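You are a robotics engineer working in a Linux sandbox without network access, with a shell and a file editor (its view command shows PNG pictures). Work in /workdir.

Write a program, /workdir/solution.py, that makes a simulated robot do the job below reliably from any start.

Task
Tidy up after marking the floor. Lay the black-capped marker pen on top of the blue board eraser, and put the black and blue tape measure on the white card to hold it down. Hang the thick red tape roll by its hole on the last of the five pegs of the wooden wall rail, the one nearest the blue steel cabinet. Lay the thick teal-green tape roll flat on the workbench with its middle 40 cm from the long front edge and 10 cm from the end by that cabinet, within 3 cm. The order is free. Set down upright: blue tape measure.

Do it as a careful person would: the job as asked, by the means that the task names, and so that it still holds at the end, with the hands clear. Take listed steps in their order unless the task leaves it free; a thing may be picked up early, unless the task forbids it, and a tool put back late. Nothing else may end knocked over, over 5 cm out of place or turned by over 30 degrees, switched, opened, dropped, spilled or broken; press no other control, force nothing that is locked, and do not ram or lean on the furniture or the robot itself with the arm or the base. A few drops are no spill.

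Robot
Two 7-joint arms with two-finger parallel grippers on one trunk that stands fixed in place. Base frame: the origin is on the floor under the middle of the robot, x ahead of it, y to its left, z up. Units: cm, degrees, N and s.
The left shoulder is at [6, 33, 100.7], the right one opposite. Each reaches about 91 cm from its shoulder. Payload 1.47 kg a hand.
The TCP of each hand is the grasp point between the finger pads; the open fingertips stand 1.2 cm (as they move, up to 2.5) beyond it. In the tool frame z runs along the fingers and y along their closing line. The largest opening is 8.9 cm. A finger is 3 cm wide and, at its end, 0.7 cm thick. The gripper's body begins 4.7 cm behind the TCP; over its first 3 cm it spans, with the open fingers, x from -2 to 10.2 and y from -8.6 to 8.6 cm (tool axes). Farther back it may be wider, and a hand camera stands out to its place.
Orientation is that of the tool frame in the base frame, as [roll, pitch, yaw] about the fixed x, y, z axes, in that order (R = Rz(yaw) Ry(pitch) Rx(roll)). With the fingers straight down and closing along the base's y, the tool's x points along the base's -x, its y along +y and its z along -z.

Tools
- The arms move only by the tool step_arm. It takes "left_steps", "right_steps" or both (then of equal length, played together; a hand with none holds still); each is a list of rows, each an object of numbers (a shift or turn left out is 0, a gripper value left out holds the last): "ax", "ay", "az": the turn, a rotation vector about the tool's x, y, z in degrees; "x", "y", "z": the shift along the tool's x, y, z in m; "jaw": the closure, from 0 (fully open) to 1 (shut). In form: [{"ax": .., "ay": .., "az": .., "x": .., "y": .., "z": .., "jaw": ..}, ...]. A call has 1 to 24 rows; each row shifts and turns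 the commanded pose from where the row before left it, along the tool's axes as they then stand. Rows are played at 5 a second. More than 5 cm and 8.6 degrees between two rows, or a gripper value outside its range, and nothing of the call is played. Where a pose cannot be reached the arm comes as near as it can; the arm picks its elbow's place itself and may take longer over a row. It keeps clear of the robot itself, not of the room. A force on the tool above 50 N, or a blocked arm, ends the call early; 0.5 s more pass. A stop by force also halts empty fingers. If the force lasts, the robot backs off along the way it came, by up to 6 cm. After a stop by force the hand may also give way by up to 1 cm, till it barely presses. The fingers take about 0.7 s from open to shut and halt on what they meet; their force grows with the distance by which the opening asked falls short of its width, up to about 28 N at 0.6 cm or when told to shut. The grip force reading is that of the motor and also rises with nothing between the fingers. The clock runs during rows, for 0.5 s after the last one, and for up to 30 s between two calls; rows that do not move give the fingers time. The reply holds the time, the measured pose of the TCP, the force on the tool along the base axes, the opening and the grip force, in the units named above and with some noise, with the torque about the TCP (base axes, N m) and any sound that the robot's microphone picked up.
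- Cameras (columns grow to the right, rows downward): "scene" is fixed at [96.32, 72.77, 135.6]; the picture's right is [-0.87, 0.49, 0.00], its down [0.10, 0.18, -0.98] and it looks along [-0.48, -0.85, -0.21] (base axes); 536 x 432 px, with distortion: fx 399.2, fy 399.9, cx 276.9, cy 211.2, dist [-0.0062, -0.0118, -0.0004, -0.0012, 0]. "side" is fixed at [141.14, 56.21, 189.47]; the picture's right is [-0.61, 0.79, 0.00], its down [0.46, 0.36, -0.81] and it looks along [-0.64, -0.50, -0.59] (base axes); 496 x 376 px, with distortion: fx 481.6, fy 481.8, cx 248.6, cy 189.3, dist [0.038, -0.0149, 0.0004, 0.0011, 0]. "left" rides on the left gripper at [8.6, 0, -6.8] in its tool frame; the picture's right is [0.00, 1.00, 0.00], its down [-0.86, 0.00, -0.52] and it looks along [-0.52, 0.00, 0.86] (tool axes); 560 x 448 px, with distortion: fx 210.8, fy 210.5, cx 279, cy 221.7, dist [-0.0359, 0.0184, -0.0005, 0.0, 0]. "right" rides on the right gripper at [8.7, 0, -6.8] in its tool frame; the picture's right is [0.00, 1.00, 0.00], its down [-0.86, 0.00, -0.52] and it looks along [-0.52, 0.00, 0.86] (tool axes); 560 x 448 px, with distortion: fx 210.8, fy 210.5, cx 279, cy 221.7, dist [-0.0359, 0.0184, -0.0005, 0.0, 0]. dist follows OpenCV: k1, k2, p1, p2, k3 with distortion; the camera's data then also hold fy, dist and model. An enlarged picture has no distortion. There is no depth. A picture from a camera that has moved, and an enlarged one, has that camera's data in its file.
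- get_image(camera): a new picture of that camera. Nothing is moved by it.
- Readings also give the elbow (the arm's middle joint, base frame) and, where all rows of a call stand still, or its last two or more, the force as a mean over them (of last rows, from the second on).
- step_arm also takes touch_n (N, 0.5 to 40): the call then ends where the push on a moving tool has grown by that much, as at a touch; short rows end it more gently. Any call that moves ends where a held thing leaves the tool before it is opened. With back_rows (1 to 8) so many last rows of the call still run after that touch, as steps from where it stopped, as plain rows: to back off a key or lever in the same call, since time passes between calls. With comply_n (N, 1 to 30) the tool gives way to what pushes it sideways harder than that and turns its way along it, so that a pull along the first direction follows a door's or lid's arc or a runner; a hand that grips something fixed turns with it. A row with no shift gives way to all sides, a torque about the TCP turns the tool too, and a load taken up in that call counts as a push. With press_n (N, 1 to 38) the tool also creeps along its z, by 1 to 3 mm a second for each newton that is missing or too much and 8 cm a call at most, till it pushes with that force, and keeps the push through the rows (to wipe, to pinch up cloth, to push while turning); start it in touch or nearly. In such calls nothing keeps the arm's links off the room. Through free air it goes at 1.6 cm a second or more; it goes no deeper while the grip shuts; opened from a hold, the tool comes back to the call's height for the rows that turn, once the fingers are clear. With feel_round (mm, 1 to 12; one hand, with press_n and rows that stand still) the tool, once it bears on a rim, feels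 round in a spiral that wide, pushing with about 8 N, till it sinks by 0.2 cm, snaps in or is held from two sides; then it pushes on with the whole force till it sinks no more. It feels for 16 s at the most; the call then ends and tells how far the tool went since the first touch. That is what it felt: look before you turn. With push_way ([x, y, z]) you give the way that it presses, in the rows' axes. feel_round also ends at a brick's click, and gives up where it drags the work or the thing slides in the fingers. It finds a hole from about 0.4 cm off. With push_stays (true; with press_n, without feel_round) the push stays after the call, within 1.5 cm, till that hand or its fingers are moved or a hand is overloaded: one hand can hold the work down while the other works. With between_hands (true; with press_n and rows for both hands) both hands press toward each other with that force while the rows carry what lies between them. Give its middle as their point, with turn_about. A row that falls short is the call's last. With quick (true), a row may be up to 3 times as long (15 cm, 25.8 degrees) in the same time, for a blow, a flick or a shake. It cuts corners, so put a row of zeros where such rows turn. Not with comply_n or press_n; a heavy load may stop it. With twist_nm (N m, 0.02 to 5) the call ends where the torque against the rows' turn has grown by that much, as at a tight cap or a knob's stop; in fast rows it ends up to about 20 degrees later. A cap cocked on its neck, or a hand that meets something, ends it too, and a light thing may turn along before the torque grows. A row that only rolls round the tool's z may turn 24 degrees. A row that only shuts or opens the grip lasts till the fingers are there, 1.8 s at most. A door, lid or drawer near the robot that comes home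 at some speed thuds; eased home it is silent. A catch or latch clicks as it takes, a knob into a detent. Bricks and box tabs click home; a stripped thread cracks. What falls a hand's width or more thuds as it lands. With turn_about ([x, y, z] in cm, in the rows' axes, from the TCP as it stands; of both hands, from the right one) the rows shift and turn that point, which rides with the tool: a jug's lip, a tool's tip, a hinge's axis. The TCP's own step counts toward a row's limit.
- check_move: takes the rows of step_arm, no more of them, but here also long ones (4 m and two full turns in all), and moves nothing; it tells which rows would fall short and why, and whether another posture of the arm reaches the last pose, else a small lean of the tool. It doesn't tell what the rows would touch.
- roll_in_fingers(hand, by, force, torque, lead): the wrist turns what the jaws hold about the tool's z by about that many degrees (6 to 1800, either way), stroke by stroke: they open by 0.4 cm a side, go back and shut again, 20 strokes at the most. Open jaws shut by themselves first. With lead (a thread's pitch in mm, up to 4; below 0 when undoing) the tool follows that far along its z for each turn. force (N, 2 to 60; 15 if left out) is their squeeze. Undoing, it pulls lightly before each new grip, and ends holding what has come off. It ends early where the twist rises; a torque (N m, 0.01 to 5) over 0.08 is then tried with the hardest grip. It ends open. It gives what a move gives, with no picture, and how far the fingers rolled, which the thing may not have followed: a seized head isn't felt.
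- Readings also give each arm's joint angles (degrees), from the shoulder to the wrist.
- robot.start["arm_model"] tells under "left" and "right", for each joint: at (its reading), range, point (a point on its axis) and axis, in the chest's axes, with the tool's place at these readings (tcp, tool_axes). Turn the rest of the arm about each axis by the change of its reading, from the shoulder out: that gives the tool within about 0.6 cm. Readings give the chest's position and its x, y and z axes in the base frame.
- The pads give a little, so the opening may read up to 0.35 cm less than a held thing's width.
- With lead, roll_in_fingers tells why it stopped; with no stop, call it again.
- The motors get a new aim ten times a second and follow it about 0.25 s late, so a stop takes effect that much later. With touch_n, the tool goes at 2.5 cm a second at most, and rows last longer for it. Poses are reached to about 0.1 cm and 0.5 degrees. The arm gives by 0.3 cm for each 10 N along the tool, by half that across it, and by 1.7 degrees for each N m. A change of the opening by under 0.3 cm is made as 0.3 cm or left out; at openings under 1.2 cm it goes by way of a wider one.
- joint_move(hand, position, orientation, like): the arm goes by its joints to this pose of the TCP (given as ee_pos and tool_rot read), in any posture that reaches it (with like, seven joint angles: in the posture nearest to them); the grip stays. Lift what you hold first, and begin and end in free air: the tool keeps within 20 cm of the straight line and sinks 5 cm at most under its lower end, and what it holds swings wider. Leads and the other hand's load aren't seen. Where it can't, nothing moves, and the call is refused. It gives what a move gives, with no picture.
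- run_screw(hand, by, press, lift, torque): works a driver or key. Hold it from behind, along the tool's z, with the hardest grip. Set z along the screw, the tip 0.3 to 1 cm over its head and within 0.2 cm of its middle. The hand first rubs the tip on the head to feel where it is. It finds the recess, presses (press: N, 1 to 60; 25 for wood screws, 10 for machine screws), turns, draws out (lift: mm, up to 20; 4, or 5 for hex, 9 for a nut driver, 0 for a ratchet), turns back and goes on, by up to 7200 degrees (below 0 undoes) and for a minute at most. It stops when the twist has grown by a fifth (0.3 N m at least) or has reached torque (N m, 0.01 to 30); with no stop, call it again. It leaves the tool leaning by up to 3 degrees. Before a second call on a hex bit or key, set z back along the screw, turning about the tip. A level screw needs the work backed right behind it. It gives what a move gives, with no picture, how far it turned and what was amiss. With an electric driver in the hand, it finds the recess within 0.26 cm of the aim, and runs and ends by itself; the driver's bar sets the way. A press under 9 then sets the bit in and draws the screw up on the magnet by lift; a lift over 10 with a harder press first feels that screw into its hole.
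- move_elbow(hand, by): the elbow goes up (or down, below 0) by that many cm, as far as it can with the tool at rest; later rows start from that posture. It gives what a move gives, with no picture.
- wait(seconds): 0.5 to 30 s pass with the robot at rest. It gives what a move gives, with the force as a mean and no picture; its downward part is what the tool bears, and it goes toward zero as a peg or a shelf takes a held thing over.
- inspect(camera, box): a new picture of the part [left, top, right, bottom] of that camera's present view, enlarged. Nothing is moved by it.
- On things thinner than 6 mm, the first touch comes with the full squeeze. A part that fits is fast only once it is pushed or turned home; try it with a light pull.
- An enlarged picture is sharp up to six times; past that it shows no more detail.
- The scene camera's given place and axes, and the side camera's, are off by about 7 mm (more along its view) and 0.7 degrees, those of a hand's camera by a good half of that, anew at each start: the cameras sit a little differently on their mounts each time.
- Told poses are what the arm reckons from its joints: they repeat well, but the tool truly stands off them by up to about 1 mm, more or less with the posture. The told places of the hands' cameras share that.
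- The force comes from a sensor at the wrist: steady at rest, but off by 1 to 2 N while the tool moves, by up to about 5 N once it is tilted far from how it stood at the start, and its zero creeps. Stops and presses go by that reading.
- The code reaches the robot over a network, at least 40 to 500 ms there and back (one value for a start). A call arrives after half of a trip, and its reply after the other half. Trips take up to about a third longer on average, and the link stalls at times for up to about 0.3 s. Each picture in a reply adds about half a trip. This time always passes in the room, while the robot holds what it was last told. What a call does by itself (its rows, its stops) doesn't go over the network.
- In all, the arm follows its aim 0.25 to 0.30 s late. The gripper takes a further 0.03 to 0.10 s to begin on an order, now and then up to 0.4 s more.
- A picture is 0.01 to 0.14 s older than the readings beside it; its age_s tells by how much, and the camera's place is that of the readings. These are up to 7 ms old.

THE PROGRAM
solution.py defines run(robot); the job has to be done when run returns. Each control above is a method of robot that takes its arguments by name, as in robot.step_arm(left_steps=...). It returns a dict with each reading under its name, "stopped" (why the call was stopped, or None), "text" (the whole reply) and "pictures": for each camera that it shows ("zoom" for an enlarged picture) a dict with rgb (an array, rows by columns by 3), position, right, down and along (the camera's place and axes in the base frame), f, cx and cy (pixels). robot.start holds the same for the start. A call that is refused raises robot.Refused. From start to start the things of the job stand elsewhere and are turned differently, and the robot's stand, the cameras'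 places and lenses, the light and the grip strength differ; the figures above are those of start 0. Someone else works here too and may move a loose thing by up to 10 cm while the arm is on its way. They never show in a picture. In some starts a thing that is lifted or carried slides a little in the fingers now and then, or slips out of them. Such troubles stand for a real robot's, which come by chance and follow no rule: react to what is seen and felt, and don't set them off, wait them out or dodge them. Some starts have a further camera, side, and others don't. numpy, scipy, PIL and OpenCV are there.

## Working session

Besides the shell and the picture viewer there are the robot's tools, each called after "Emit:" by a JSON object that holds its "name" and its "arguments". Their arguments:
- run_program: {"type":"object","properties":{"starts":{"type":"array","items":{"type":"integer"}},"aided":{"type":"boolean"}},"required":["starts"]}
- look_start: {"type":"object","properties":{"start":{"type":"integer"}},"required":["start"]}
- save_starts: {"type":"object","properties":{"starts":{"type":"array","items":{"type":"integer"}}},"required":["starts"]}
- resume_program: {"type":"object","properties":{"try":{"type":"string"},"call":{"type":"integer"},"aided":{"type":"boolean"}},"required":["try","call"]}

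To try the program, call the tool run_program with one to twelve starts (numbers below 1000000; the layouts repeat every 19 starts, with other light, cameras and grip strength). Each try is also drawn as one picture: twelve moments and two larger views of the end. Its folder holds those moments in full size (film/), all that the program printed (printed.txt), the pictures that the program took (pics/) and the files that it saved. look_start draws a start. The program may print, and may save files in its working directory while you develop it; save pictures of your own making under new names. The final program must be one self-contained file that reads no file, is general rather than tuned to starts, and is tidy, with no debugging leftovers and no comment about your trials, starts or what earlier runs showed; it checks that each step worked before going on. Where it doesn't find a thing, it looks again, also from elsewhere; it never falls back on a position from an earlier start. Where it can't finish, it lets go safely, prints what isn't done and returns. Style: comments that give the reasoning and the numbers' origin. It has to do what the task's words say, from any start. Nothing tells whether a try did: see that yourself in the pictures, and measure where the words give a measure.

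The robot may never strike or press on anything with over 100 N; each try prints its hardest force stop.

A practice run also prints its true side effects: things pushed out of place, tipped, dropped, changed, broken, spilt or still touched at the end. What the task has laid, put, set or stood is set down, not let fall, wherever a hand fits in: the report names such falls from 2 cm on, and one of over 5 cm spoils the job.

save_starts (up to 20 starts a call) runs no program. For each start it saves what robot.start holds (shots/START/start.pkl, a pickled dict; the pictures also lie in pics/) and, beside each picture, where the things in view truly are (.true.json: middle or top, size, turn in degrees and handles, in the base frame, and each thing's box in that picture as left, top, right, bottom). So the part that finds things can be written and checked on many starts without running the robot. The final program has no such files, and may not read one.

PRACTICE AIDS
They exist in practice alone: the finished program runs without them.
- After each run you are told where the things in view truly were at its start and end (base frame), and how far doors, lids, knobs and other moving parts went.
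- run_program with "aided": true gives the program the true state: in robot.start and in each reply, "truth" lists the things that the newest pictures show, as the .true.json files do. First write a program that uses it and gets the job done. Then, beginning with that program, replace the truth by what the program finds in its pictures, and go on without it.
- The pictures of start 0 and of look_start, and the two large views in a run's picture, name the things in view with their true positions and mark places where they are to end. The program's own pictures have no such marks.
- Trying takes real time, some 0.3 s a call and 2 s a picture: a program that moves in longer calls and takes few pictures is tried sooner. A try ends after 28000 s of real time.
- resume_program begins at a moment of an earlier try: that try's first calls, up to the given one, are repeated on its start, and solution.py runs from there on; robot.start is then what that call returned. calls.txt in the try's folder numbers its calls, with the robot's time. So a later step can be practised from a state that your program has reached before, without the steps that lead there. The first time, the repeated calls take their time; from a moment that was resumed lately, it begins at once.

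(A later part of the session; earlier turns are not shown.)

```bash
cd /workdir && wc -l parts/*.py && cat -n parts/80_job.py
```

```text
    32 parts/00_head.py
    75 parts/10_geometry.py
   109 parts/20_arm.py
   138 parts/30_things.py
   196 parts/40_motion.py
   214 parts/50_plan.py
   213 parts/60_view.py
   296 parts/70_eyes.py
   352 parts/80_job.py
    79 parts/k.py
    26 parts/x_base.py
    34 parts/x_collect.py
    17 parts/x_drop.py
    76 parts/x_job0.py
    39 parts/x_log.py
    22 parts/x_run.py
    12 parts/x_truth.py
  1930 total
     1	# ---------------------------------------------------------------------------------------------
     2	# The job
     3	# ---------------------------------------------------------------------------------------------
     4	
     5	# The tall rolls go early, which makes room for the fingers; the marker, which could roll off, last.
     6	ORDER = ("red roll", "tape measure", "teal roll", "marker")
     7	TRIES = 7  # for each thing
     8	
     9	
    10	class Job:
    11	    def __init__(self, robot):
    12	        self.room = Room()
    13	        self.body = Body(robot, self.room)
    14	        self.plan = Planner(self.body)
    15	        self.eyes = Eyes(self.body)
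    16	        self.set_down = set()  # things that the hand itself has let go at their goals
    17	        self.last_known = {}  # where to look first for a thing that is lost
    18	        self.viewed_from = []
    19	        self.troubles, self.busy_with = dict.fromkeys(ORDER, 0), ORDER[0]
    20	
    21	    # ----- looking
    22	
    23	    def look(self, wanted, sights, cost, distance):
    24	        """A picture of these points, from elsewhere than the latest ones."""
    25	        for hand, q in self.plan.viewpoints(wanted, sights, cost, distance, self.viewed_from[-5:]):
    26	            try:
    27	                self.body.travel(hand, q)
    28	            except NoWay:
    29	                continue
    30	            view = self.look_from_here(hand)
    31	            self.viewed_from.append(view.eye)
    32	            return view
    33	        raise Trouble("no arm reaches a viewpoint")
    34	
    35	    def look_from_here(self, hand):
    36	        if hand not in self.body.held and self.body.opening(hand) < WIDEST - 0.15:
    37	            self.body.set_opening(hand, WIDEST)
    38	        return self.eyes.look(hand)
    39	
    40	    def look_down(self, middle, radius, distance):
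    41	        way, lean = np.vstack([[0, 0], grid(range(0, 360, 45), (15, 30))]).T
    42	        return self.look(middle + ring(radius, (0,), 16), Rz(way) @ Ry(180 - lean), (lean / 13) ** 2, distance)
    43	
    44	    def look_at_rail(self, from_left):
    45	        """A level look at the rail's end, from that many degrees left of straight ahead."""
    46	        room, off = self.room, np.array([0, -7, 7, -14, 14])
    47	        # A wall rail hangs about an arm's reach above a bench.
    48	        middle = room.on_bench(BENCH_DEPTH - 10, 20, 40) if room.peg is None else room.peg[:3, 3]
    49	        wanted = middle + np.array([[8, -PEG_SPACING, 0], [0, 0, 6], [0, 0, -9], [-8, PEG_SPACING / 2, 0]]) @ room.bench[:3, :3].T
    50	        wanted = np.vstack([wanted, 5 * middle - wanted.sum(0)])
    51	        return self.look(wanted, room.bench[:3, :3] @ Rz(off - from_left) @ Ry(90), (off / 6) ** 2, 30)
    52	
    53	    def find_bench(self):
    54	        """From high above, at first over the middle of what both arms reach. Then from close by, where
    55	        a camera's lean matters less, until a look moves the teal roll's spot by under half its tolerance."""
    56	        room = self.room
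    57	        for ahead, left in ((50, 12), (40, 0), (45, 35), (60, 15), (45, -25)):
    58	            if room.bench is None:
    59	                self.look_down(np.array([ahead, left, TOP]), 30, 58)
    60	        if room.bench is not None:
    61	            self.look_down(room.on_bench(26, 20), 26, 48)
    62	            for _ in range(3):
    63	                before = room.on_bench(*TEAL_SPOT)
    64	                self.look_down(room.on_bench(14, 14), 17, 31)
    65	                if norm(room.on_bench(*TEAL_SPOT) - before) < 1.5:
    66	                    return
    67	        raise Trouble("the workbench's corner was not found")
    68	
    69	    def find_things(self, names):
    70	        """Look where they were last, then over the bench part by part, until these things are seen."""
    71	        room = self.room
    72	        places = [self.last_known.pop(name) for name in names if name not in room.things and name in self.last_known]
    73	        places += [room.on_bench(x, y) for x, y in ((12, 14), (34, 14), (16, 38), (40, 40), (24, 20), (58, 18), (28, 66))]
    74	        for place in places:
    75	            if all(name in room.things for name in names):
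    76	                return
    77	            if place[2] > TOP + HANGING:
    78	                self.look_at_rail(15)
    79	            else:
    80	                self.look_down(place * [1, 1, 0] + TOP * UP, 15, 30)
    81	
    82	    def find_peg(self):
    83	        """Views from both sides give the peg's distance."""
    84	        views = [self.look_at_rail(22)]
    85	        for from_left in (-22, 0, 30, -30):
    86	            views.append(self.look_at_rail(from_left))
    87	            for earlier in views[:-1]:
    88	                self.eyes.find_peg([earlier, views[-1]])
    89	                if self.room.peg is not None:
    90	                    return
    91	        raise Trouble("the rail's last peg was not found")
    92	
    93	    def in_place(self, name):
    94	        things = self.room.things
    95	        if name not in things or BEARER.get(name, name) not in things:
    96	            return False
    97	        at = things[name]
    98	        if name == "red roll" and self.room.peg is not None:
    99	            x, y, z = (inv(self.room.peg) @ at)[:3, 3]
   100	            return x > 0 and abs(y) < 2.5 and abs(z + HOLE) < 2.5
   101	        if name not in self.set_down or at[2, 2] < 0.9:
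   102	            return False
   103	        if name == "teal roll":
   104	            return norm(at[:3, 3] - self.room.on_bench(*TEAL_SPOT, HALF[name][2])) < 2.2
   105	        bearer = HALF[BEARER[name]]
   106	        offset = (inv(things[BEARER[name]]) @ at)[:3, 3] - (bearer + HALF[name]) * UP
   107	        return (np.abs(offset) < [3.0, bearer[1] - 1.0, 1.0]).all()
   108	
   109	    # ----- handling
   110	
   111	    def take(self, name, goals):
   112	        body, things, grips = self.body, self.room.things, GRIPS[name]
   113	        _, hand, i = self.plan.choose(name, things[name], goals)
   114	        arm, planned = body.arms[hand], things[name]
   115	        self.last_known[name] = planned[:3, 3]
   116	        body.travel(hand, arm.posture(hover_over(arm, planned @ grips.tool[i]))[0])
   117	        seen = name in self.look_from_here(hand).seen
   118	        if not seen:
   119	            things.pop(name, None)
   120	        if not seen or norm(things[name][:3, 3] - planned[:3, 3]) > 2.5:
   121	            raise Trouble(f"the {name} is no longer where it was")
   122	        # Seen from close by it may call for another grip; take one that is near the hand as it stands.
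   123	        cost = self.plan.grip_costs(hand, name, things[name])
   124	        turn_to = [angle_between(body.tool(hand), things[name] @ tool) for tool in grips.tool]
   125	        cost += np.array(turn_to) / 10
   126	        for i in np.argsort(cost)[:12]:
   127	            if turn_to[i] < 50 and np.isfinite(cost[i] + self.plan.put_costs(hand, name, grips.tool[i], grips.width[i], *goals).min()):
   128	                break
   129	        else:
   130	            raise Trouble(f"the {name} needs another grip")
   131	        planned = things[name]
   132	        grip = planned @ grips.tool[i]
   133	        above = hover_over(arm, grip)
   134	        body.glide(hand, above)
   135	        body.set_opening(hand, grips.opening[i])
   136	        try:
   137	            met = body.glide(hand, grip, touch=6)
   138	            self.eyes.look(hand)  # it may have been moved while the hand came down
   139	            if met:
   140	                raise Trouble(f"the fingers met something on the way to the {name}")
   141	            if name not in things or norm(things[name][:3, 3] - planned[:3, 3]) > 1.0:
   142	                raise Trouble(f"the {name} is not between the fingers")
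   143	            body.set_opening(hand, 0)
   144	            if abs(body.opening(hand) - grips.width[i]) > 0.6:
   145	                body.set_opening(hand, grips.opening[i])
   146	                raise Trouble(f"the fingers did not close on the {name} as planned")
   147	        except Trouble:
   148	            body.balked.append((hand, grip))
   149	            body.glide(hand, above)
   150	            raise
   151	        in_hand = inv(grips.tool[i])  # the pads centre and square it; along them it stays as seen
   152	        in_hand[::2, 3] = (inv(body.tool(hand)) @ things.pop(name))[::2, 3]
   153	        body.held[hand] = (name, in_hand, body.opening(hand))
   154	        self.set_down.discard(name)
   155	        body.glide(hand, hover_over(arm, grip, LIFT), row=1.5)
   156	        return hand
   157	
   158	    def best_goal(self, hand, goals, first_pose):
   159	        """Of the goals that the held thing can be brought to, a good one that needs little turning."""
   160	        name, in_hand, width = self.body.held[hand]
   161	        cost = self.plan.put_costs(hand, name, inv(in_hand), width, *goals)
   162	        if not np.isfinite(cost).any():
   163	            raise Trouble(f"the {name} cannot be brought to its goal as it is held")
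   164	        q = self.body.arms[hand].posture(first_pose(goals[0], inv(in_hand)))[0]
   165	        best = np.argmin(cost + np.abs(np.nan_to_num(q) - self.body.joints(hand)).max(1) / 100)
   166	        return goals[0][best], q[best]
   167	
   168	    def lower_and_let_go(self, hand, rest, leeway, slide=0.0):
   169	        """Come down to the tool pose at which the thing should rest, and on until it is felt to.
   170	        That may be a leeway higher or lower, or higher by what it can slide in the fingers."""
   171	        body = self.body
   172	        name, in_hand, width = body.held[hand]
   173	        if not body.glide(hand, shifted(rest, 1.5 * UP), touch=4) \
   174	                and not body.glide(hand, shifted(rest, -leeway * UP), row=0.15, touch=3):
   175	            raise Trouble(f"nothing was felt under the {name}")
   176	        if body.tool(hand)[2, 3] > rest[2, 3] + max(leeway + 0.5, slide):
   177	            raise Trouble(f"something is in the way of the {name}")
   178	        del body.held[hand]
   179	        self.room.things[name] = body.tool(hand) @ in_hand
   180	        self.last_known[name] = self.room.things[name][:3, 3]
   181	        self.eyes.doubt.pop(name, None)
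   182	        body.set_opening(hand, min(width + 2, WIDEST))
   183	
   184	    def put(self, hand, goals, leeway=1.5):
   185	        """Set the held thing down; goals() gives the choices as the room is known just then."""
   186	        body, arm = self.body, self.body.arms[hand]
   187	        for attempt in range(4):
   188	            goal, q = self.best_goal(hand, goals(), lambda goal, grip: hover_over(arm, goal @ grip, LIFT))
   189	            if attempt and norm(arm.tool_at(q)[:3, 3] - body.tool(hand)[:3, 3]) < 2 \
   190	                    and angle_between(arm.tool_at(q), body.tool(hand)) < 25:
   191	                break
   192	            body.travel(hand, q)
   193	            self.eyes.look(hand)
   194	        name, in_hand, width = body.held[hand]
   195	        rest = goal @ inv(in_hand)
   196	        body.glide(hand, hover_over(arm, rest, LIFT))
   197	        top_over_tips = goal[2, 3] + half_height(name, goal) - apply(rest, finger_points(width))[:, 2].min()
   198	        self.lower_and_let_go(hand, rest, leeway, top_over_tips)
   199	        self.room.things[name][2, 3] = goal[2, 3]  # however far it slid in the fingers, it now rests there
   200	        body.glide(hand, hover_over(arm, body.tool(hand)), row=2)
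   201	        self.look_from_here(hand)
   202	
   203	    def hang(self, hand):
   204	        body, name = self.body, "red roll"
   205	        for attempt in range(2):
   206	            goal, q = self.best_goal(hand, self.plan.goals(name), lambda *held: self.plan.hanging_way(*held)[0])
   207	            if not attempt:
   208	                body.travel(hand, q)
   209	                self.eyes.look(hand)  # the roll may have slid as it was tipped up
   210	        away, before, inside, rest = self.plan.hanging_way(goal, inv(body.held[hand][1]))
   211	        body.glide(hand, away)
   212	        try:
   213	            body.glide(hand, before)
   214	            # A touch in the last 2 cm is the peg's tip, already through the hole, on the gripper.
   215	            if body.glide(hand, inside, touch=5) and norm(body.tool(hand)[:3, 3] - inside[:3, 3]) > 2:
   216	                raise Trouble("the red roll missed the peg")
   217	            self.lower_and_let_go(hand, rest, 1.5)
   218	        except Trouble:
   219	            body.glide(hand, shifted(body.tool(hand), (inside[2, 3] - body.tool(hand)[2, 3]) * UP), touch=8)
   220	            body.glide(hand, away)
   221	            if hand in body.held:
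   222	                self.room.peg = None  # to be measured anew
   223	            raise
   224	        body.glide(hand, body.tool(hand) @ pose([0, 0, -6]), row=1.5)
   225	        body.glide(hand, shifted(body.tool(hand), -11 * self.room.peg[:3, 0]))
   226	        self.look_from_here(hand)
   227	
   228	    def set_aside(self, hand):
   229	        """Put the held thing on a free spot, or else on whatever is felt below it."""
   230	        body = self.body
   231	        name, in_hand, width = body.held[hand]
   232	        at = body.tool(hand) @ in_hand
   233	        for R, spot in itertools.product((np.eye(3), at[:3, :3]), self.plan.free_spots(name, at[:3, 3])[:30:3]):
   234	            goals = self.plan.spot_goals(name, spot, R)
   235	            if np.isfinite(self.plan.put_costs(hand, name, inv(in_hand), width, *goals)).any():
   236	                return self.put(hand, lambda: goals, leeway=4)
   237	        self.lower_and_let_go(hand, shifted(body.tool(hand), (TOP + half_height(name, at) - at[2, 3]) * UP), CLUTTER_HEIGHT)
   238	
   239	    def recover(self):
   240	        """After a trouble: hands up from among the things, a look from there, and nothing left in them."""
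   241	        body = self.body
   242	        for hand in HANDS:
   243	            tool = body.tool(hand)
   244	            if tool[2, 3] < TOP + HANGING:
   245	                body.glide(hand, hover_over(body.arms[hand], tool, max(0, TOP + 11 - tool[2, 3])), row=1.5)
   246	                self.look_from_here(hand)
   247	            if hand in body.held:
   248	                self.set_aside(hand)
   249	
   250	    # ----- the order of work
   251	
   252	    def move(self, name, goals):
   253	        hand = self.take(name, goals)
   254	        if name == "red roll":
   255	            self.hang(hand)
   256	        else:
   257	            self.put(hand, lambda: self.plan.goals(name))
   258	        self.set_down.add(name)
   259	
   260	    def check(self):
   261	        """A last look at everything, and a closer one at what that does not show."""
   262	        seen = self.look_down(self.room.on_bench(24, 20), 26, 44).seen
   263	        for name in filter(self.in_place, ORDER):
   264	            if name == "red roll":
   265	                self.look_at_rail(15)
   266	            elif name not in seen:
   267	                seen = seen | self.look_down(self.room.things[name][:3, 3], 8, 22).seen
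   268	
   269	    def is_direct(self, name):
   270	        """Whether one grip brings the thing to its goal."""
   271	        return self.plan.choose(name, self.room.things[name], self.plan.goals(name))[1] is not None
   272	
   273	    def hinders(self, name, others):
   274	        at = self.room.things.pop(name)
   275	        hinders = any(self.is_direct(other) for other in others if other != name)
   276	        self.room.things[name] = at
   277	        return hinders
   278	
   279	    def advance(self, todo):
   280	        """Move the first thing that one grip brings to its goal; if there is none, use a stopover."""
   281	        things = self.room.things
   282	        self.busy_with = todo[0]
   283	        self.find_things(todo + [BEARER[name] for name in todo if name in BEARER])
   284	        for name in [name for name in todo if name not in things or BEARER.get(name, name) not in things]:
   285	            print(f"The {name} or its place was not found.")
   286	            self.troubles[name] += 3
   287	            todo.remove(name)
   288	        todo = [name for name in todo if not self.in_place(name)]
   289	        for name in todo:
   290	            self.busy_with = name
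   291	            if name == "red roll" and self.room.peg is None:
   292	                return self.find_peg()
   293	            if self.is_direct(name):
   294	                return self.move(name, self.plan.goals(name))
   295	        for name in todo:
   296	            self.busy_with = name
   297	            # A close look first: what seems to be in the way may not be.
   298	            self.look_down(things[name][:3, 3], 13, 26)
   299	            if any(other not in things or self.is_direct(other) for other in todo):
   300	                self.troubles[name] += 1
   301	                return
   302	            goal_is_free = np.isfinite(self.plan.goals(name)[1]).any()
   303	            goals = self.plan.stopover(name) if goal_is_free or self.hinders(name, todo) else None
   304	            if goals:
   305	                self.troubles[name] += 1
   306	                return self.put(self.take(name, goals), lambda: goals)
   307	        if todo:
   308	            raise Trouble(f"no grip reaches the {self.busy_with} and its goal")
   309	
   310	    def attempt(self, step, *args):
   311	        try:
   312	            step(*args)
   313	            return True
   314	        except (Trouble, self.body.robot.Refused) as trouble:
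   315	            print(f"At {self.body.reading['time_s']:.0f} s: {trouble}.")
   316	            return False
   317	
   318	    def work(self):
   319	        """Each round starts from what has been seen, so a thing that slipped or was moved is done again."""
   320	        if not any(self.attempt(self.find_bench) for _ in range(2)):
   321	            return
   322	        checked = False
   323	        for _ in range(len(ORDER) * TRIES):
   324	            todo = [name for name in ORDER if not self.in_place(name) and self.troubles[name] < TRIES]
   325	            if checked and not todo:
   326	                return
   327	            todo.sort(key=lambda name: self.troubles[name] // 2)  # the others may be what hinders it
   328	            worked = self.attempt(self.advance, list(todo)) if todo else self.attempt(self.check)
   329	            checked = worked and not todo
   330	            if not worked:
   331	                self.troubles[self.busy_with] += bool(todo)
   332	                if not any(self.attempt(self.recover) for _ in range(3)):
   333	                    return
   334	
   335	    def finish(self):
   336	        """Leave nothing in the hands, draw them back, and tell how things stand."""
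   337	        for hand in list(self.body.held):
   338	            self.attempt(self.body.glide, hand, shifted(self.body.tool(hand), (TOP + 2 - self.body.tool(hand)[2, 3]) * UP), 0.5, 4)
   339	            self.body.held.pop(hand, None)
   340	            self.body.set_opening(hand, WIDEST)
   341	        for hand in HANDS:
   342	            self.attempt(self.body.park, hand)
   343	        undone = [name for name in ORDER if not self.in_place(name)]
   344	        print("Not done: " + ", ".join(undone) if undone else "All four things are in place.")
   345	
   346	
   347	def run(robot):
   348	    job = Job(robot)
   349	    try:
   350	        job.work()
   351	    finally:
   352	        job.finish()
```

```bash
cd /workdir && cat parts/00_head.py parts/10_geometry.py parts/20_arm.py parts/30_things.py
```

```text
"""Tidy the workbench: marker on the eraser, tape measure on the card, red roll on the last peg,
teal roll on its spot.

The bench's corner, the peg and the things are found in the hand cameras' pictures, the things by
fitting models of their shape and colours. Every move is planned in a model of the arms and the
room, and every step is checked by the grip, the wrist force and a fresh look. The work goes in
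rounds that start from what was last seen, so a thing that slips or is moved is simply done again.

Lengths are cm, angles degrees, forces N; poses are 4x4 matrices in the base frame. Costs only rank
choices: about 1 is a slight drawback, and inf rules a choice out.
"""
import itertools

import cv2
import numpy as np
from scipy import ndimage
from scipy.optimize import least_squares
from scipy.spatial import cKDTree
from scipy.spatial.transform import Rotation

HANDS = ("left", "right")
UP = np.array([0.0, 0.0, 1.0])


class Trouble(Exception):
    """A step did not work; the job looks again and goes on from what it then sees."""


class NoWay(Trouble):
    """No free way leads to a posture; nothing has moved toward it."""


# ---------------------------------------------------------------------------------------------
# Geometry. The helpers take arrays, so that many poses are weighed at once.
# ---------------------------------------------------------------------------------------------

def turn(axis, degrees):
    """Rotation matrices about the coordinate axis 0, 1 or 2."""
    angle = np.radians(np.asarray(degrees, float))
    i, j = (axis + 1) % 3, (axis + 2) % 3
    R = np.zeros(angle.shape + (3, 3))
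    R[..., axis, axis] = 1
    R[..., i, i] = R[..., j, j] = np.cos(angle)
    R[..., j, i], R[..., i, j] = np.sin(angle), -np.sin(angle)
    return R


def Rx(degrees):
    return turn(0, degrees)


def Ry(degrees):
    return turn(1, degrees)


def Rz(degrees):
    return turn(2, degrees)


def pose(position=(0, 0, 0), R=np.eye(3)):
    position = np.asarray(position, float)
    M = np.zeros(np.broadcast_shapes(position.shape[:-1], R.shape[:-2]) + (4, 4))
    M[..., :3, :3], M[..., :3, 3], M[..., 3, 3] = R, position, 1
    return M


def shifted(M, by):
    """The pose moved along the base axes."""
    return pose(M[..., :3, 3] + by, M[..., :3, :3])


def apply(M, points):
    """Points (n, 3) given in the frame M, in the frame that M is given in."""
    return np.asarray(points, float) @ M[..., :3, :3].mT + M[..., None, :3, 3]


def unit(v):
    v = np.asarray(v, float)
    return v / np.maximum(np.linalg.norm(v, axis=-1, keepdims=True), 1e-9)


def heading(v):
    """The angle of a vector's first two parts."""
    return np.degrees(np.arctan2(v[1], v[0]))


def angle_between(A, B):
    return np.degrees(Rotation.from_matrix(A[:3, :3].T @ B[:3, :3]).magnitude())


def between(A, B, shares):
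    """Poses on the straight way from A to B."""
    shares = np.asarray(shares, float)[:, None]
    swing = Rotation.from_matrix(A[:3, :3].T @ B[:3, :3]).as_rotvec()
    return pose(A[:3, 3] + shares * (B[:3, 3] - A[:3, 3]),
                A[:3, :3] @ Rotation.from_rotvec(shares * swing).as_matrix())


def grid(*axes):
    """Every combination of the values, one to a row."""
    return np.array(list(itertools.product(*axes)), float)


inv, norm = np.linalg.inv, np.linalg.norm
DOWN = Ry(180)  # fingers straight down, closing along y


# ---------------------------------------------------------------------------------------------
# The arms
# ---------------------------------------------------------------------------------------------

class Arm:
    """Kinematics from robot.start["arm_model"]. Joints alternate about z and y when all are zero."""

    def __init__(self, name, start):
        model = start["arm_model"][name]
        back, points, axes = np.eye(4), [], []  # each joint is turned back to zero, from the shoulder out
        for at, point, axis in zip(model["at"], model["point"], model["axis"]):
            points.append(apply(back, [point])[0])
            axes.append(back[:3, :3] @ unit(axis))
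            R = Rotation.from_rotvec(-np.radians(at) * unit(axis)).as_matrix()
            back = back @ pose(point - R @ point, R)
        self.name = name
        self.sign = np.sign([axis[1] + axis[2] for axis in axes])  # the left arm reads mirrored
        self.limits = np.sort(np.array(model["range"]) * self.sign[:, None], axis=1)
        self.shoulder = points[0] + start["chest position"]
        self.upper = (points[3] - points[0]) * [1, 0, 1]
        self.fore = (points[5] - points[3]) * [1, 0, 1]
        self.hand = (apply(back, [model["tcp"]])[0] - points[5]) * [1, 0, 1]
        self.tool = np.round(back[:3, :3] @ np.transpose(model["tool_axes"]))
        self.straight = heading(self.upper[[2, 0]]) - heading(self.fore[[2, 0]])  # elbow, stretched

    def links(self, q):
        """Poses of the upper arm, the forearm, the wrist and the tool."""
        q = np.asarray(q, float)
        R3 = Rz(q[..., 0]) @ Ry(q[..., 1]) @ Rz(q[..., 2])
        R4 = R3 @ Ry(q[..., 3])
        R6 = R4 @ Rz(q[..., 4]) @ Ry(q[..., 5])
        elbow = self.shoulder + R3 @ self.upper
        wrist = elbow + R4 @ self.fore
        return (pose(self.shoulder, R3), pose(elbow, R4), pose(wrist, R6),
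                pose(wrist + R6 @ self.hand, R6 @ Rz(q[..., 6]) @ self.tool))

    def tool_at(self, q):
        return self.links(q)[3]

    def balls(self, q):
        """The arm as a chain of balls: centres (..., 12, 3) and radii, the links' half widths rounded up.
        Ball 0 is the shoulder, 1 to 4 the upper arm, 5 to 7 the forearm, 8 to 11 the wrist and flange."""
        upper, fore, wrist, _ = self.links(q)
        along = np.array([0.3, 0.55, 0.8])[:, None]
        centres = [apply(upper, np.vstack([[0, 0, 0], along * UP * self.upper[2], self.upper])),
                   apply(fore, along * UP * self.fore[2] + [self.fore[0], 0, 0]),
                   apply(wrist, [[0, 0, 0]] + [[self.hand[0], 0, z] for z in (0, 7, 14)])]
        return np.concatenate(centres, -2), np.array([8, 7, 7, 7, 8, 6, 6, 6, 6.5, 5.5, 5, 5])

    def solve(self, M, q7):
        """Both postures (..., 2, 7) that reach the pose with the last joint at q7; nan if none.

        The last joint fixes the wrist's place, its distance fixes the elbow, and the elbow swings
        about the shoulder-wrist line until the forearm is square to the wrist's bending axis."""
        R6 = M[..., :3, :3] @ self.tool.T @ Rz(-q7)
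        wrist = M[..., :3, 3] - R6 @ self.hand - self.shoulder
        a, b, d = norm(self.upper), norm(self.fore), norm(wrist, axis=-1)
        found = []
        with np.errstate(invalid="ignore", divide="ignore"):
            q4 = self.straight + np.degrees(np.arccos((d * d - a * a - b * b) / (2 * a * b)))
            lean = heading(np.moveaxis(self.upper + Ry(q4) @ self.fore, -1, 0)[[2, 0]])
            line, bend = unit(wrist), R6[..., 1]
            dot = (line * bend).sum(-1)
            across = unit(bend - dot[..., None] * line)
            cos = (-dot / np.tan(np.radians(q4 - lean)) / np.sqrt(1 - dot * dot))[..., None]
            for side in (1, -1):
                out = cos * across + side * np.sqrt(1 - cos * cos) * np.cross(line, across)
                R3 = np.stack([out, np.cross(line, out), line], -1) @ Ry(-lean)
                W = (R3 @ Ry(q4)).mT @ R6
                q = np.degrees(np.stack([
                    np.arctan2(R3[..., 1, 2], R3[..., 0, 2]), np.arccos(R3[..., 2, 2].clip(-1, 1)),
                    np.arctan2(R3[..., 2, 1], -R3[..., 2, 0]), np.radians(q4),
                    np.arctan2(-W[..., 0, 1], W[..., 1, 1]), np.arctan2(-W[..., 2, 0], W[..., 2, 2]),
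                    np.radians(q7) + 0 * q4], -1))
                # The shoulder reaches each attitude in two ways; take the one that faces the work.
                twisted = np.abs(q[..., 2]) > 120
                q[twisted] = q[twisted] * [1, -1, 1, 1, 1, 1, 1] + [180, 0, 180, 0, 0, 0, 0]
                q[..., 3] -= 90  # the elbow's range is not centred on zero
                found.append((q + 180) % 360 - 180 + [0, 0, 0, 90, 0, 0, 0])
        return np.stack(found, -2)

    def strain(self, q):
        """Cost of postures: 0 for an easy one, inf near a joint's end or at full stretch, where
        the robot's own solver would swing the elbow about or fall short.

        The 7 degrees kept from a joint's end and the 14 from full stretch cover the model's 0.6 cm
        of error and the last corrections. Under step_arm the robot keeps the elbow up and the twist
        of upper arm and forearm small, so postures like that are the ones it will really take."""
        room = np.minimum(q - self.limits[:, 0], self.limits[:, 1] - q).min(-1)
        bent = q[..., 3] - self.straight
        cost = (np.maximum(0, 25 - room) / 12) ** 2 + (np.maximum(0, 42 - bent) / 14) ** 2 \
            + (q[..., 2] / 55) ** 2 + (q[..., 4] / 70) ** 2 + (np.maximum(0, bent - 110) / 20) ** 2
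        elbow_sinks = np.abs(q[..., 1]) > 76
        return np.where((room > 7) & (bent > 14) & ~elbow_sinks, cost, np.inf)

    def posture(self, M):
        """The easiest posture for each pose, and its cost."""
        # The arm lies in one plane, and reaches farthest, with the wrist's offset on the
        # shoulder's side of the tool's axis; postures round that one are tried too.
        axes = M[..., :3, :3] @ self.tool.T
        toward = (axes.mT @ (self.shoulder - M[..., :3, 3])[..., None])[..., 0]
        plain = -heading(np.moveaxis(toward, -1, 0))
        q7 = plain[..., None] + [0, -2, 2, -5, 5, -9, 9, -14, 14, -22, 22, -34, 34, -50, 50]
        q = self.solve(M[..., None, :, :], q7).reshape(M.shape[:-2] + (-1, 7))
        cost = self.strain(q)
        best = cost.argmin(-1)[..., None]
        return np.take_along_axis(q, best[..., None], -2)[..., 0, :], cost.min(-1)


# ---------------------------------------------------------------------------------------------
# The things, the gripper and the room
# ---------------------------------------------------------------------------------------------

# Measured length, width and height of each thing as it normally lies or stands; its own axes run the same.
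SIZE = {"red roll": (11.6, 11.6, 5.0), "teal roll": (11.0, 11.0, 5.0), "tape measure": (7.2, 3.2, 6.7),
        "marker": (13.5, 1.8, 1.8), "eraser": (12.2, 5.2, 3.0), "card": (12.7, 7.6, 0.2)}
HALF = {name: np.array(size) / 2 for name, size in SIZE.items()}
ROLLS = ("red roll", "teal roll")
BEARER = {"marker": "eraser", "tape measure": "card"}
HOLE = 3.8  # radius of a roll's 3 inch core
TEAL_SPOT = (40.0, 10.0)  # from the front edge and from the end, as the task gives them
TOP = 90.0  # a workbench's standard height; every set-down feels for the real surface
BENCH_DEPTH = 75  # measured, from the front edge to the wall
HANGING = 20.0  # nothing that lies on the bench is this high above it, and the rail is higher

# From the robot's data: the largest opening, half a finger's width, and a hand camera's place and
# lean in the tool's frame.
WIDEST, FINGER = 8.9, 1.5
CAMERA, CAMERA_TILT = np.array([8.65, 0, -6.8]), 31.1


def ring(radius, heights, count=24):
    """Points on circles about z."""
    angle = np.linspace(0, 2 * np.pi, count, endpoint=False)
    return np.array([[radius * np.cos(a), radius * np.sin(a), z] for z in heights for a in angle])


def hull_points(name):
    """Points on a thing's outside, for keeping it clear of others."""
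    half = HALF[name]
    if name in ROLLS:
        return ring(half[0], (-half[2], half[2]), 16)
    return grid(np.linspace(-1, 1, 5), (-1, 1), (-1, 1)) * half


def gap_to_thing(name, M, points):
    """About how far the points are outside the thing; negative inside."""
    local, half = (points - M[:3, 3]) @ M[:3, :3], HALF[name]
    if name in ROLLS:
        radial = norm(local[..., :2], axis=-1)
        return np.maximum(np.maximum(radial - half[0], HOLE - radial), np.abs(local[..., 2]) - half[2])
    return (np.abs(local) - half).max(-1)


def half_height(name, M):
    """From a thing's middle down to its lowest point."""
    up, half = np.abs(M[..., 2, :3]), HALF[name]
    if name in ROLLS:
        return half[0] * norm(up[..., :2], axis=-1) + half[2] * up[..., 2]
    if name == "marker":
        return half[0] * up[..., 0] + half[2]
    return up @ half


def fingertip(opening):
    """The fingers swing on an arc: 1.2 cm beyond the TCP when open, 2.5 when nearly shut."""
    return np.interp(opening, (2.5, 4.5, 7.0, WIDEST), (2.5, 2.4, 1.9, 1.2))


def finger_points(opening):
    """Corners of both pads; they are 4.3 long and thicken from 0.7 to 1.5 just behind the tip."""
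    outline = ((0, 0), (0.7, 0), (1.5, 0.9), (1.5, 2.6), (0, 2.6), (1.5, 4.3), (0, 4.3))
    return np.array([[x, side * (opening / 2 + out), fingertip(opening) - back]
                     for x in (-FINGER, 0, FINGER) for side in (-1, 1) for out, back in outline])


def body_points(opening):
    """The finger links, the palm and the camera on its +x side. By the robot's data they begin 4.7
    behind the TCP and span x from -2 to 10.2 and y to 8.6; farther back the housing is wider."""
    links = [[x, side * min(opening / 2 + out, 8.6), fingertip(opening) - back]
             for x in (-1.3, 1.3) for side in (-1, 1) for out, back in ((2.1, 5), (3.7, 5.8), (5.2, 6.5))]
    return np.vstack([links, grid((-2, 0, 2), (-4, -2, 0, 2, 4), (-4.7,)),
                      grid((5, 7.6, 10.2), (-2.6, 0, 2.6), (-4.7,)), grid((11.2,), (-2.6, 2.6), (-7, -11)),
                      grid((-4, 4), (-5.5, 0, 5.5), (-8, -11))])


def gripper_points(opening):
    return np.vstack([finger_points(opening), body_points(opening)])


# Coarser shapes, as centres and radii, for keeping the robot clear of itself: palm, camera and fingers.
GRIPPER_BALLS = np.array([[0, 0, -8.0], [7.5, 0, -7.5], [0, 0, -1.0]]), np.array([6.5, 4.0, 4.0])
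POST = 12.2  # check_move keeps a gripper about this far from the axis of the other arm's shoulder post
# The robot's camera mast with its head, behind and between the shoulders.
MAST_BALLS = (np.array([[-11, 0, z] for z in range(90, 150, 6)] + [[-11, 0, 152], [-2, 0, 152]], float),
              np.array([4.0] * 10 + [9, 8]))

# Parts of the room that the arms stay out of, as lowest and highest corner in the bench's frame:
# x from the front edge to the wall, y from the cabinet's end along the bench, z up from its top.
# They are the fittings' measures, rounded outward by a few cm, and serve only as no-go zones.
FAR = 500
KEEP_OUT = {
    "wall": ((71, -FAR, -FAR), (FAR, FAR, FAR)),
    "rail and pegs": ((57, -FAR, 28), (FAR, FAR, 47)),
    "bottle and first-aid box": ((54, -FAR, -FAR), (FAR, -10, FAR)),
    "tall things along the wall": ((56, 50, -FAR), (FAR, FAR, FAR)),
    "small things on the cabinet": ((15, -FAR, -FAR), (FAR, -10, 9)),
}
CLUTTER_HEIGHT = 8.0  # taken for whatever else lies on the bench: about a scrubbing brush's


class Room:
    """What is known of the bench and of what lies on it."""

    def __init__(self):
        self.bench = None  # pose of the top's corner between the front edge and the cabinet's end
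        self.things = {}  # name -> pose, of those that have been seen and are not in a hand
        self.clutter = np.zeros((0, 2))  # other things' places, in the bench's frame
        self.peg = None  # pose of the peg's bend: x toward the wall, z up

    def local(self, points):
        """From the base frame to the bench's."""
        return (points - self.bench[:3, 3]) @ self.bench[:3, :3]

    def on_bench(self, x, y, z=0.0):
        """From the bench's frame to the base frame."""
        return apply(self.bench, np.stack(np.broadcast_arrays(x, y, z), -1)[..., None, :])[..., 0, :]

    def gap(self, points, skip=()):
        """Free room round each point, the bench's top aside."""
        gap = np.full(points.shape[:-1], float(FAR))
        if self.bench is None:
            return gap
        local = self.local(points)
        for name, (low, high) in KEEP_OUT.items():
            if name not in skip:
                gap = np.minimum(gap, np.maximum(low - local, local - high).max(-1))
        for name, M in self.things.items():
            if name not in skip:
                gap = np.minimum(gap, gap_to_thing(name, M, points))
        low = local[..., 2] < CLUTTER_HEIGHT + 3
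        if len(self.clutter) and low.any():
            aside = cKDTree(self.clutter).query(local[low][:, :2])[0] - 1
            gap[low] = np.minimum(gap[low], np.maximum(aside, local[low][:, 2] - CLUTTER_HEIGHT))
        return gap
```

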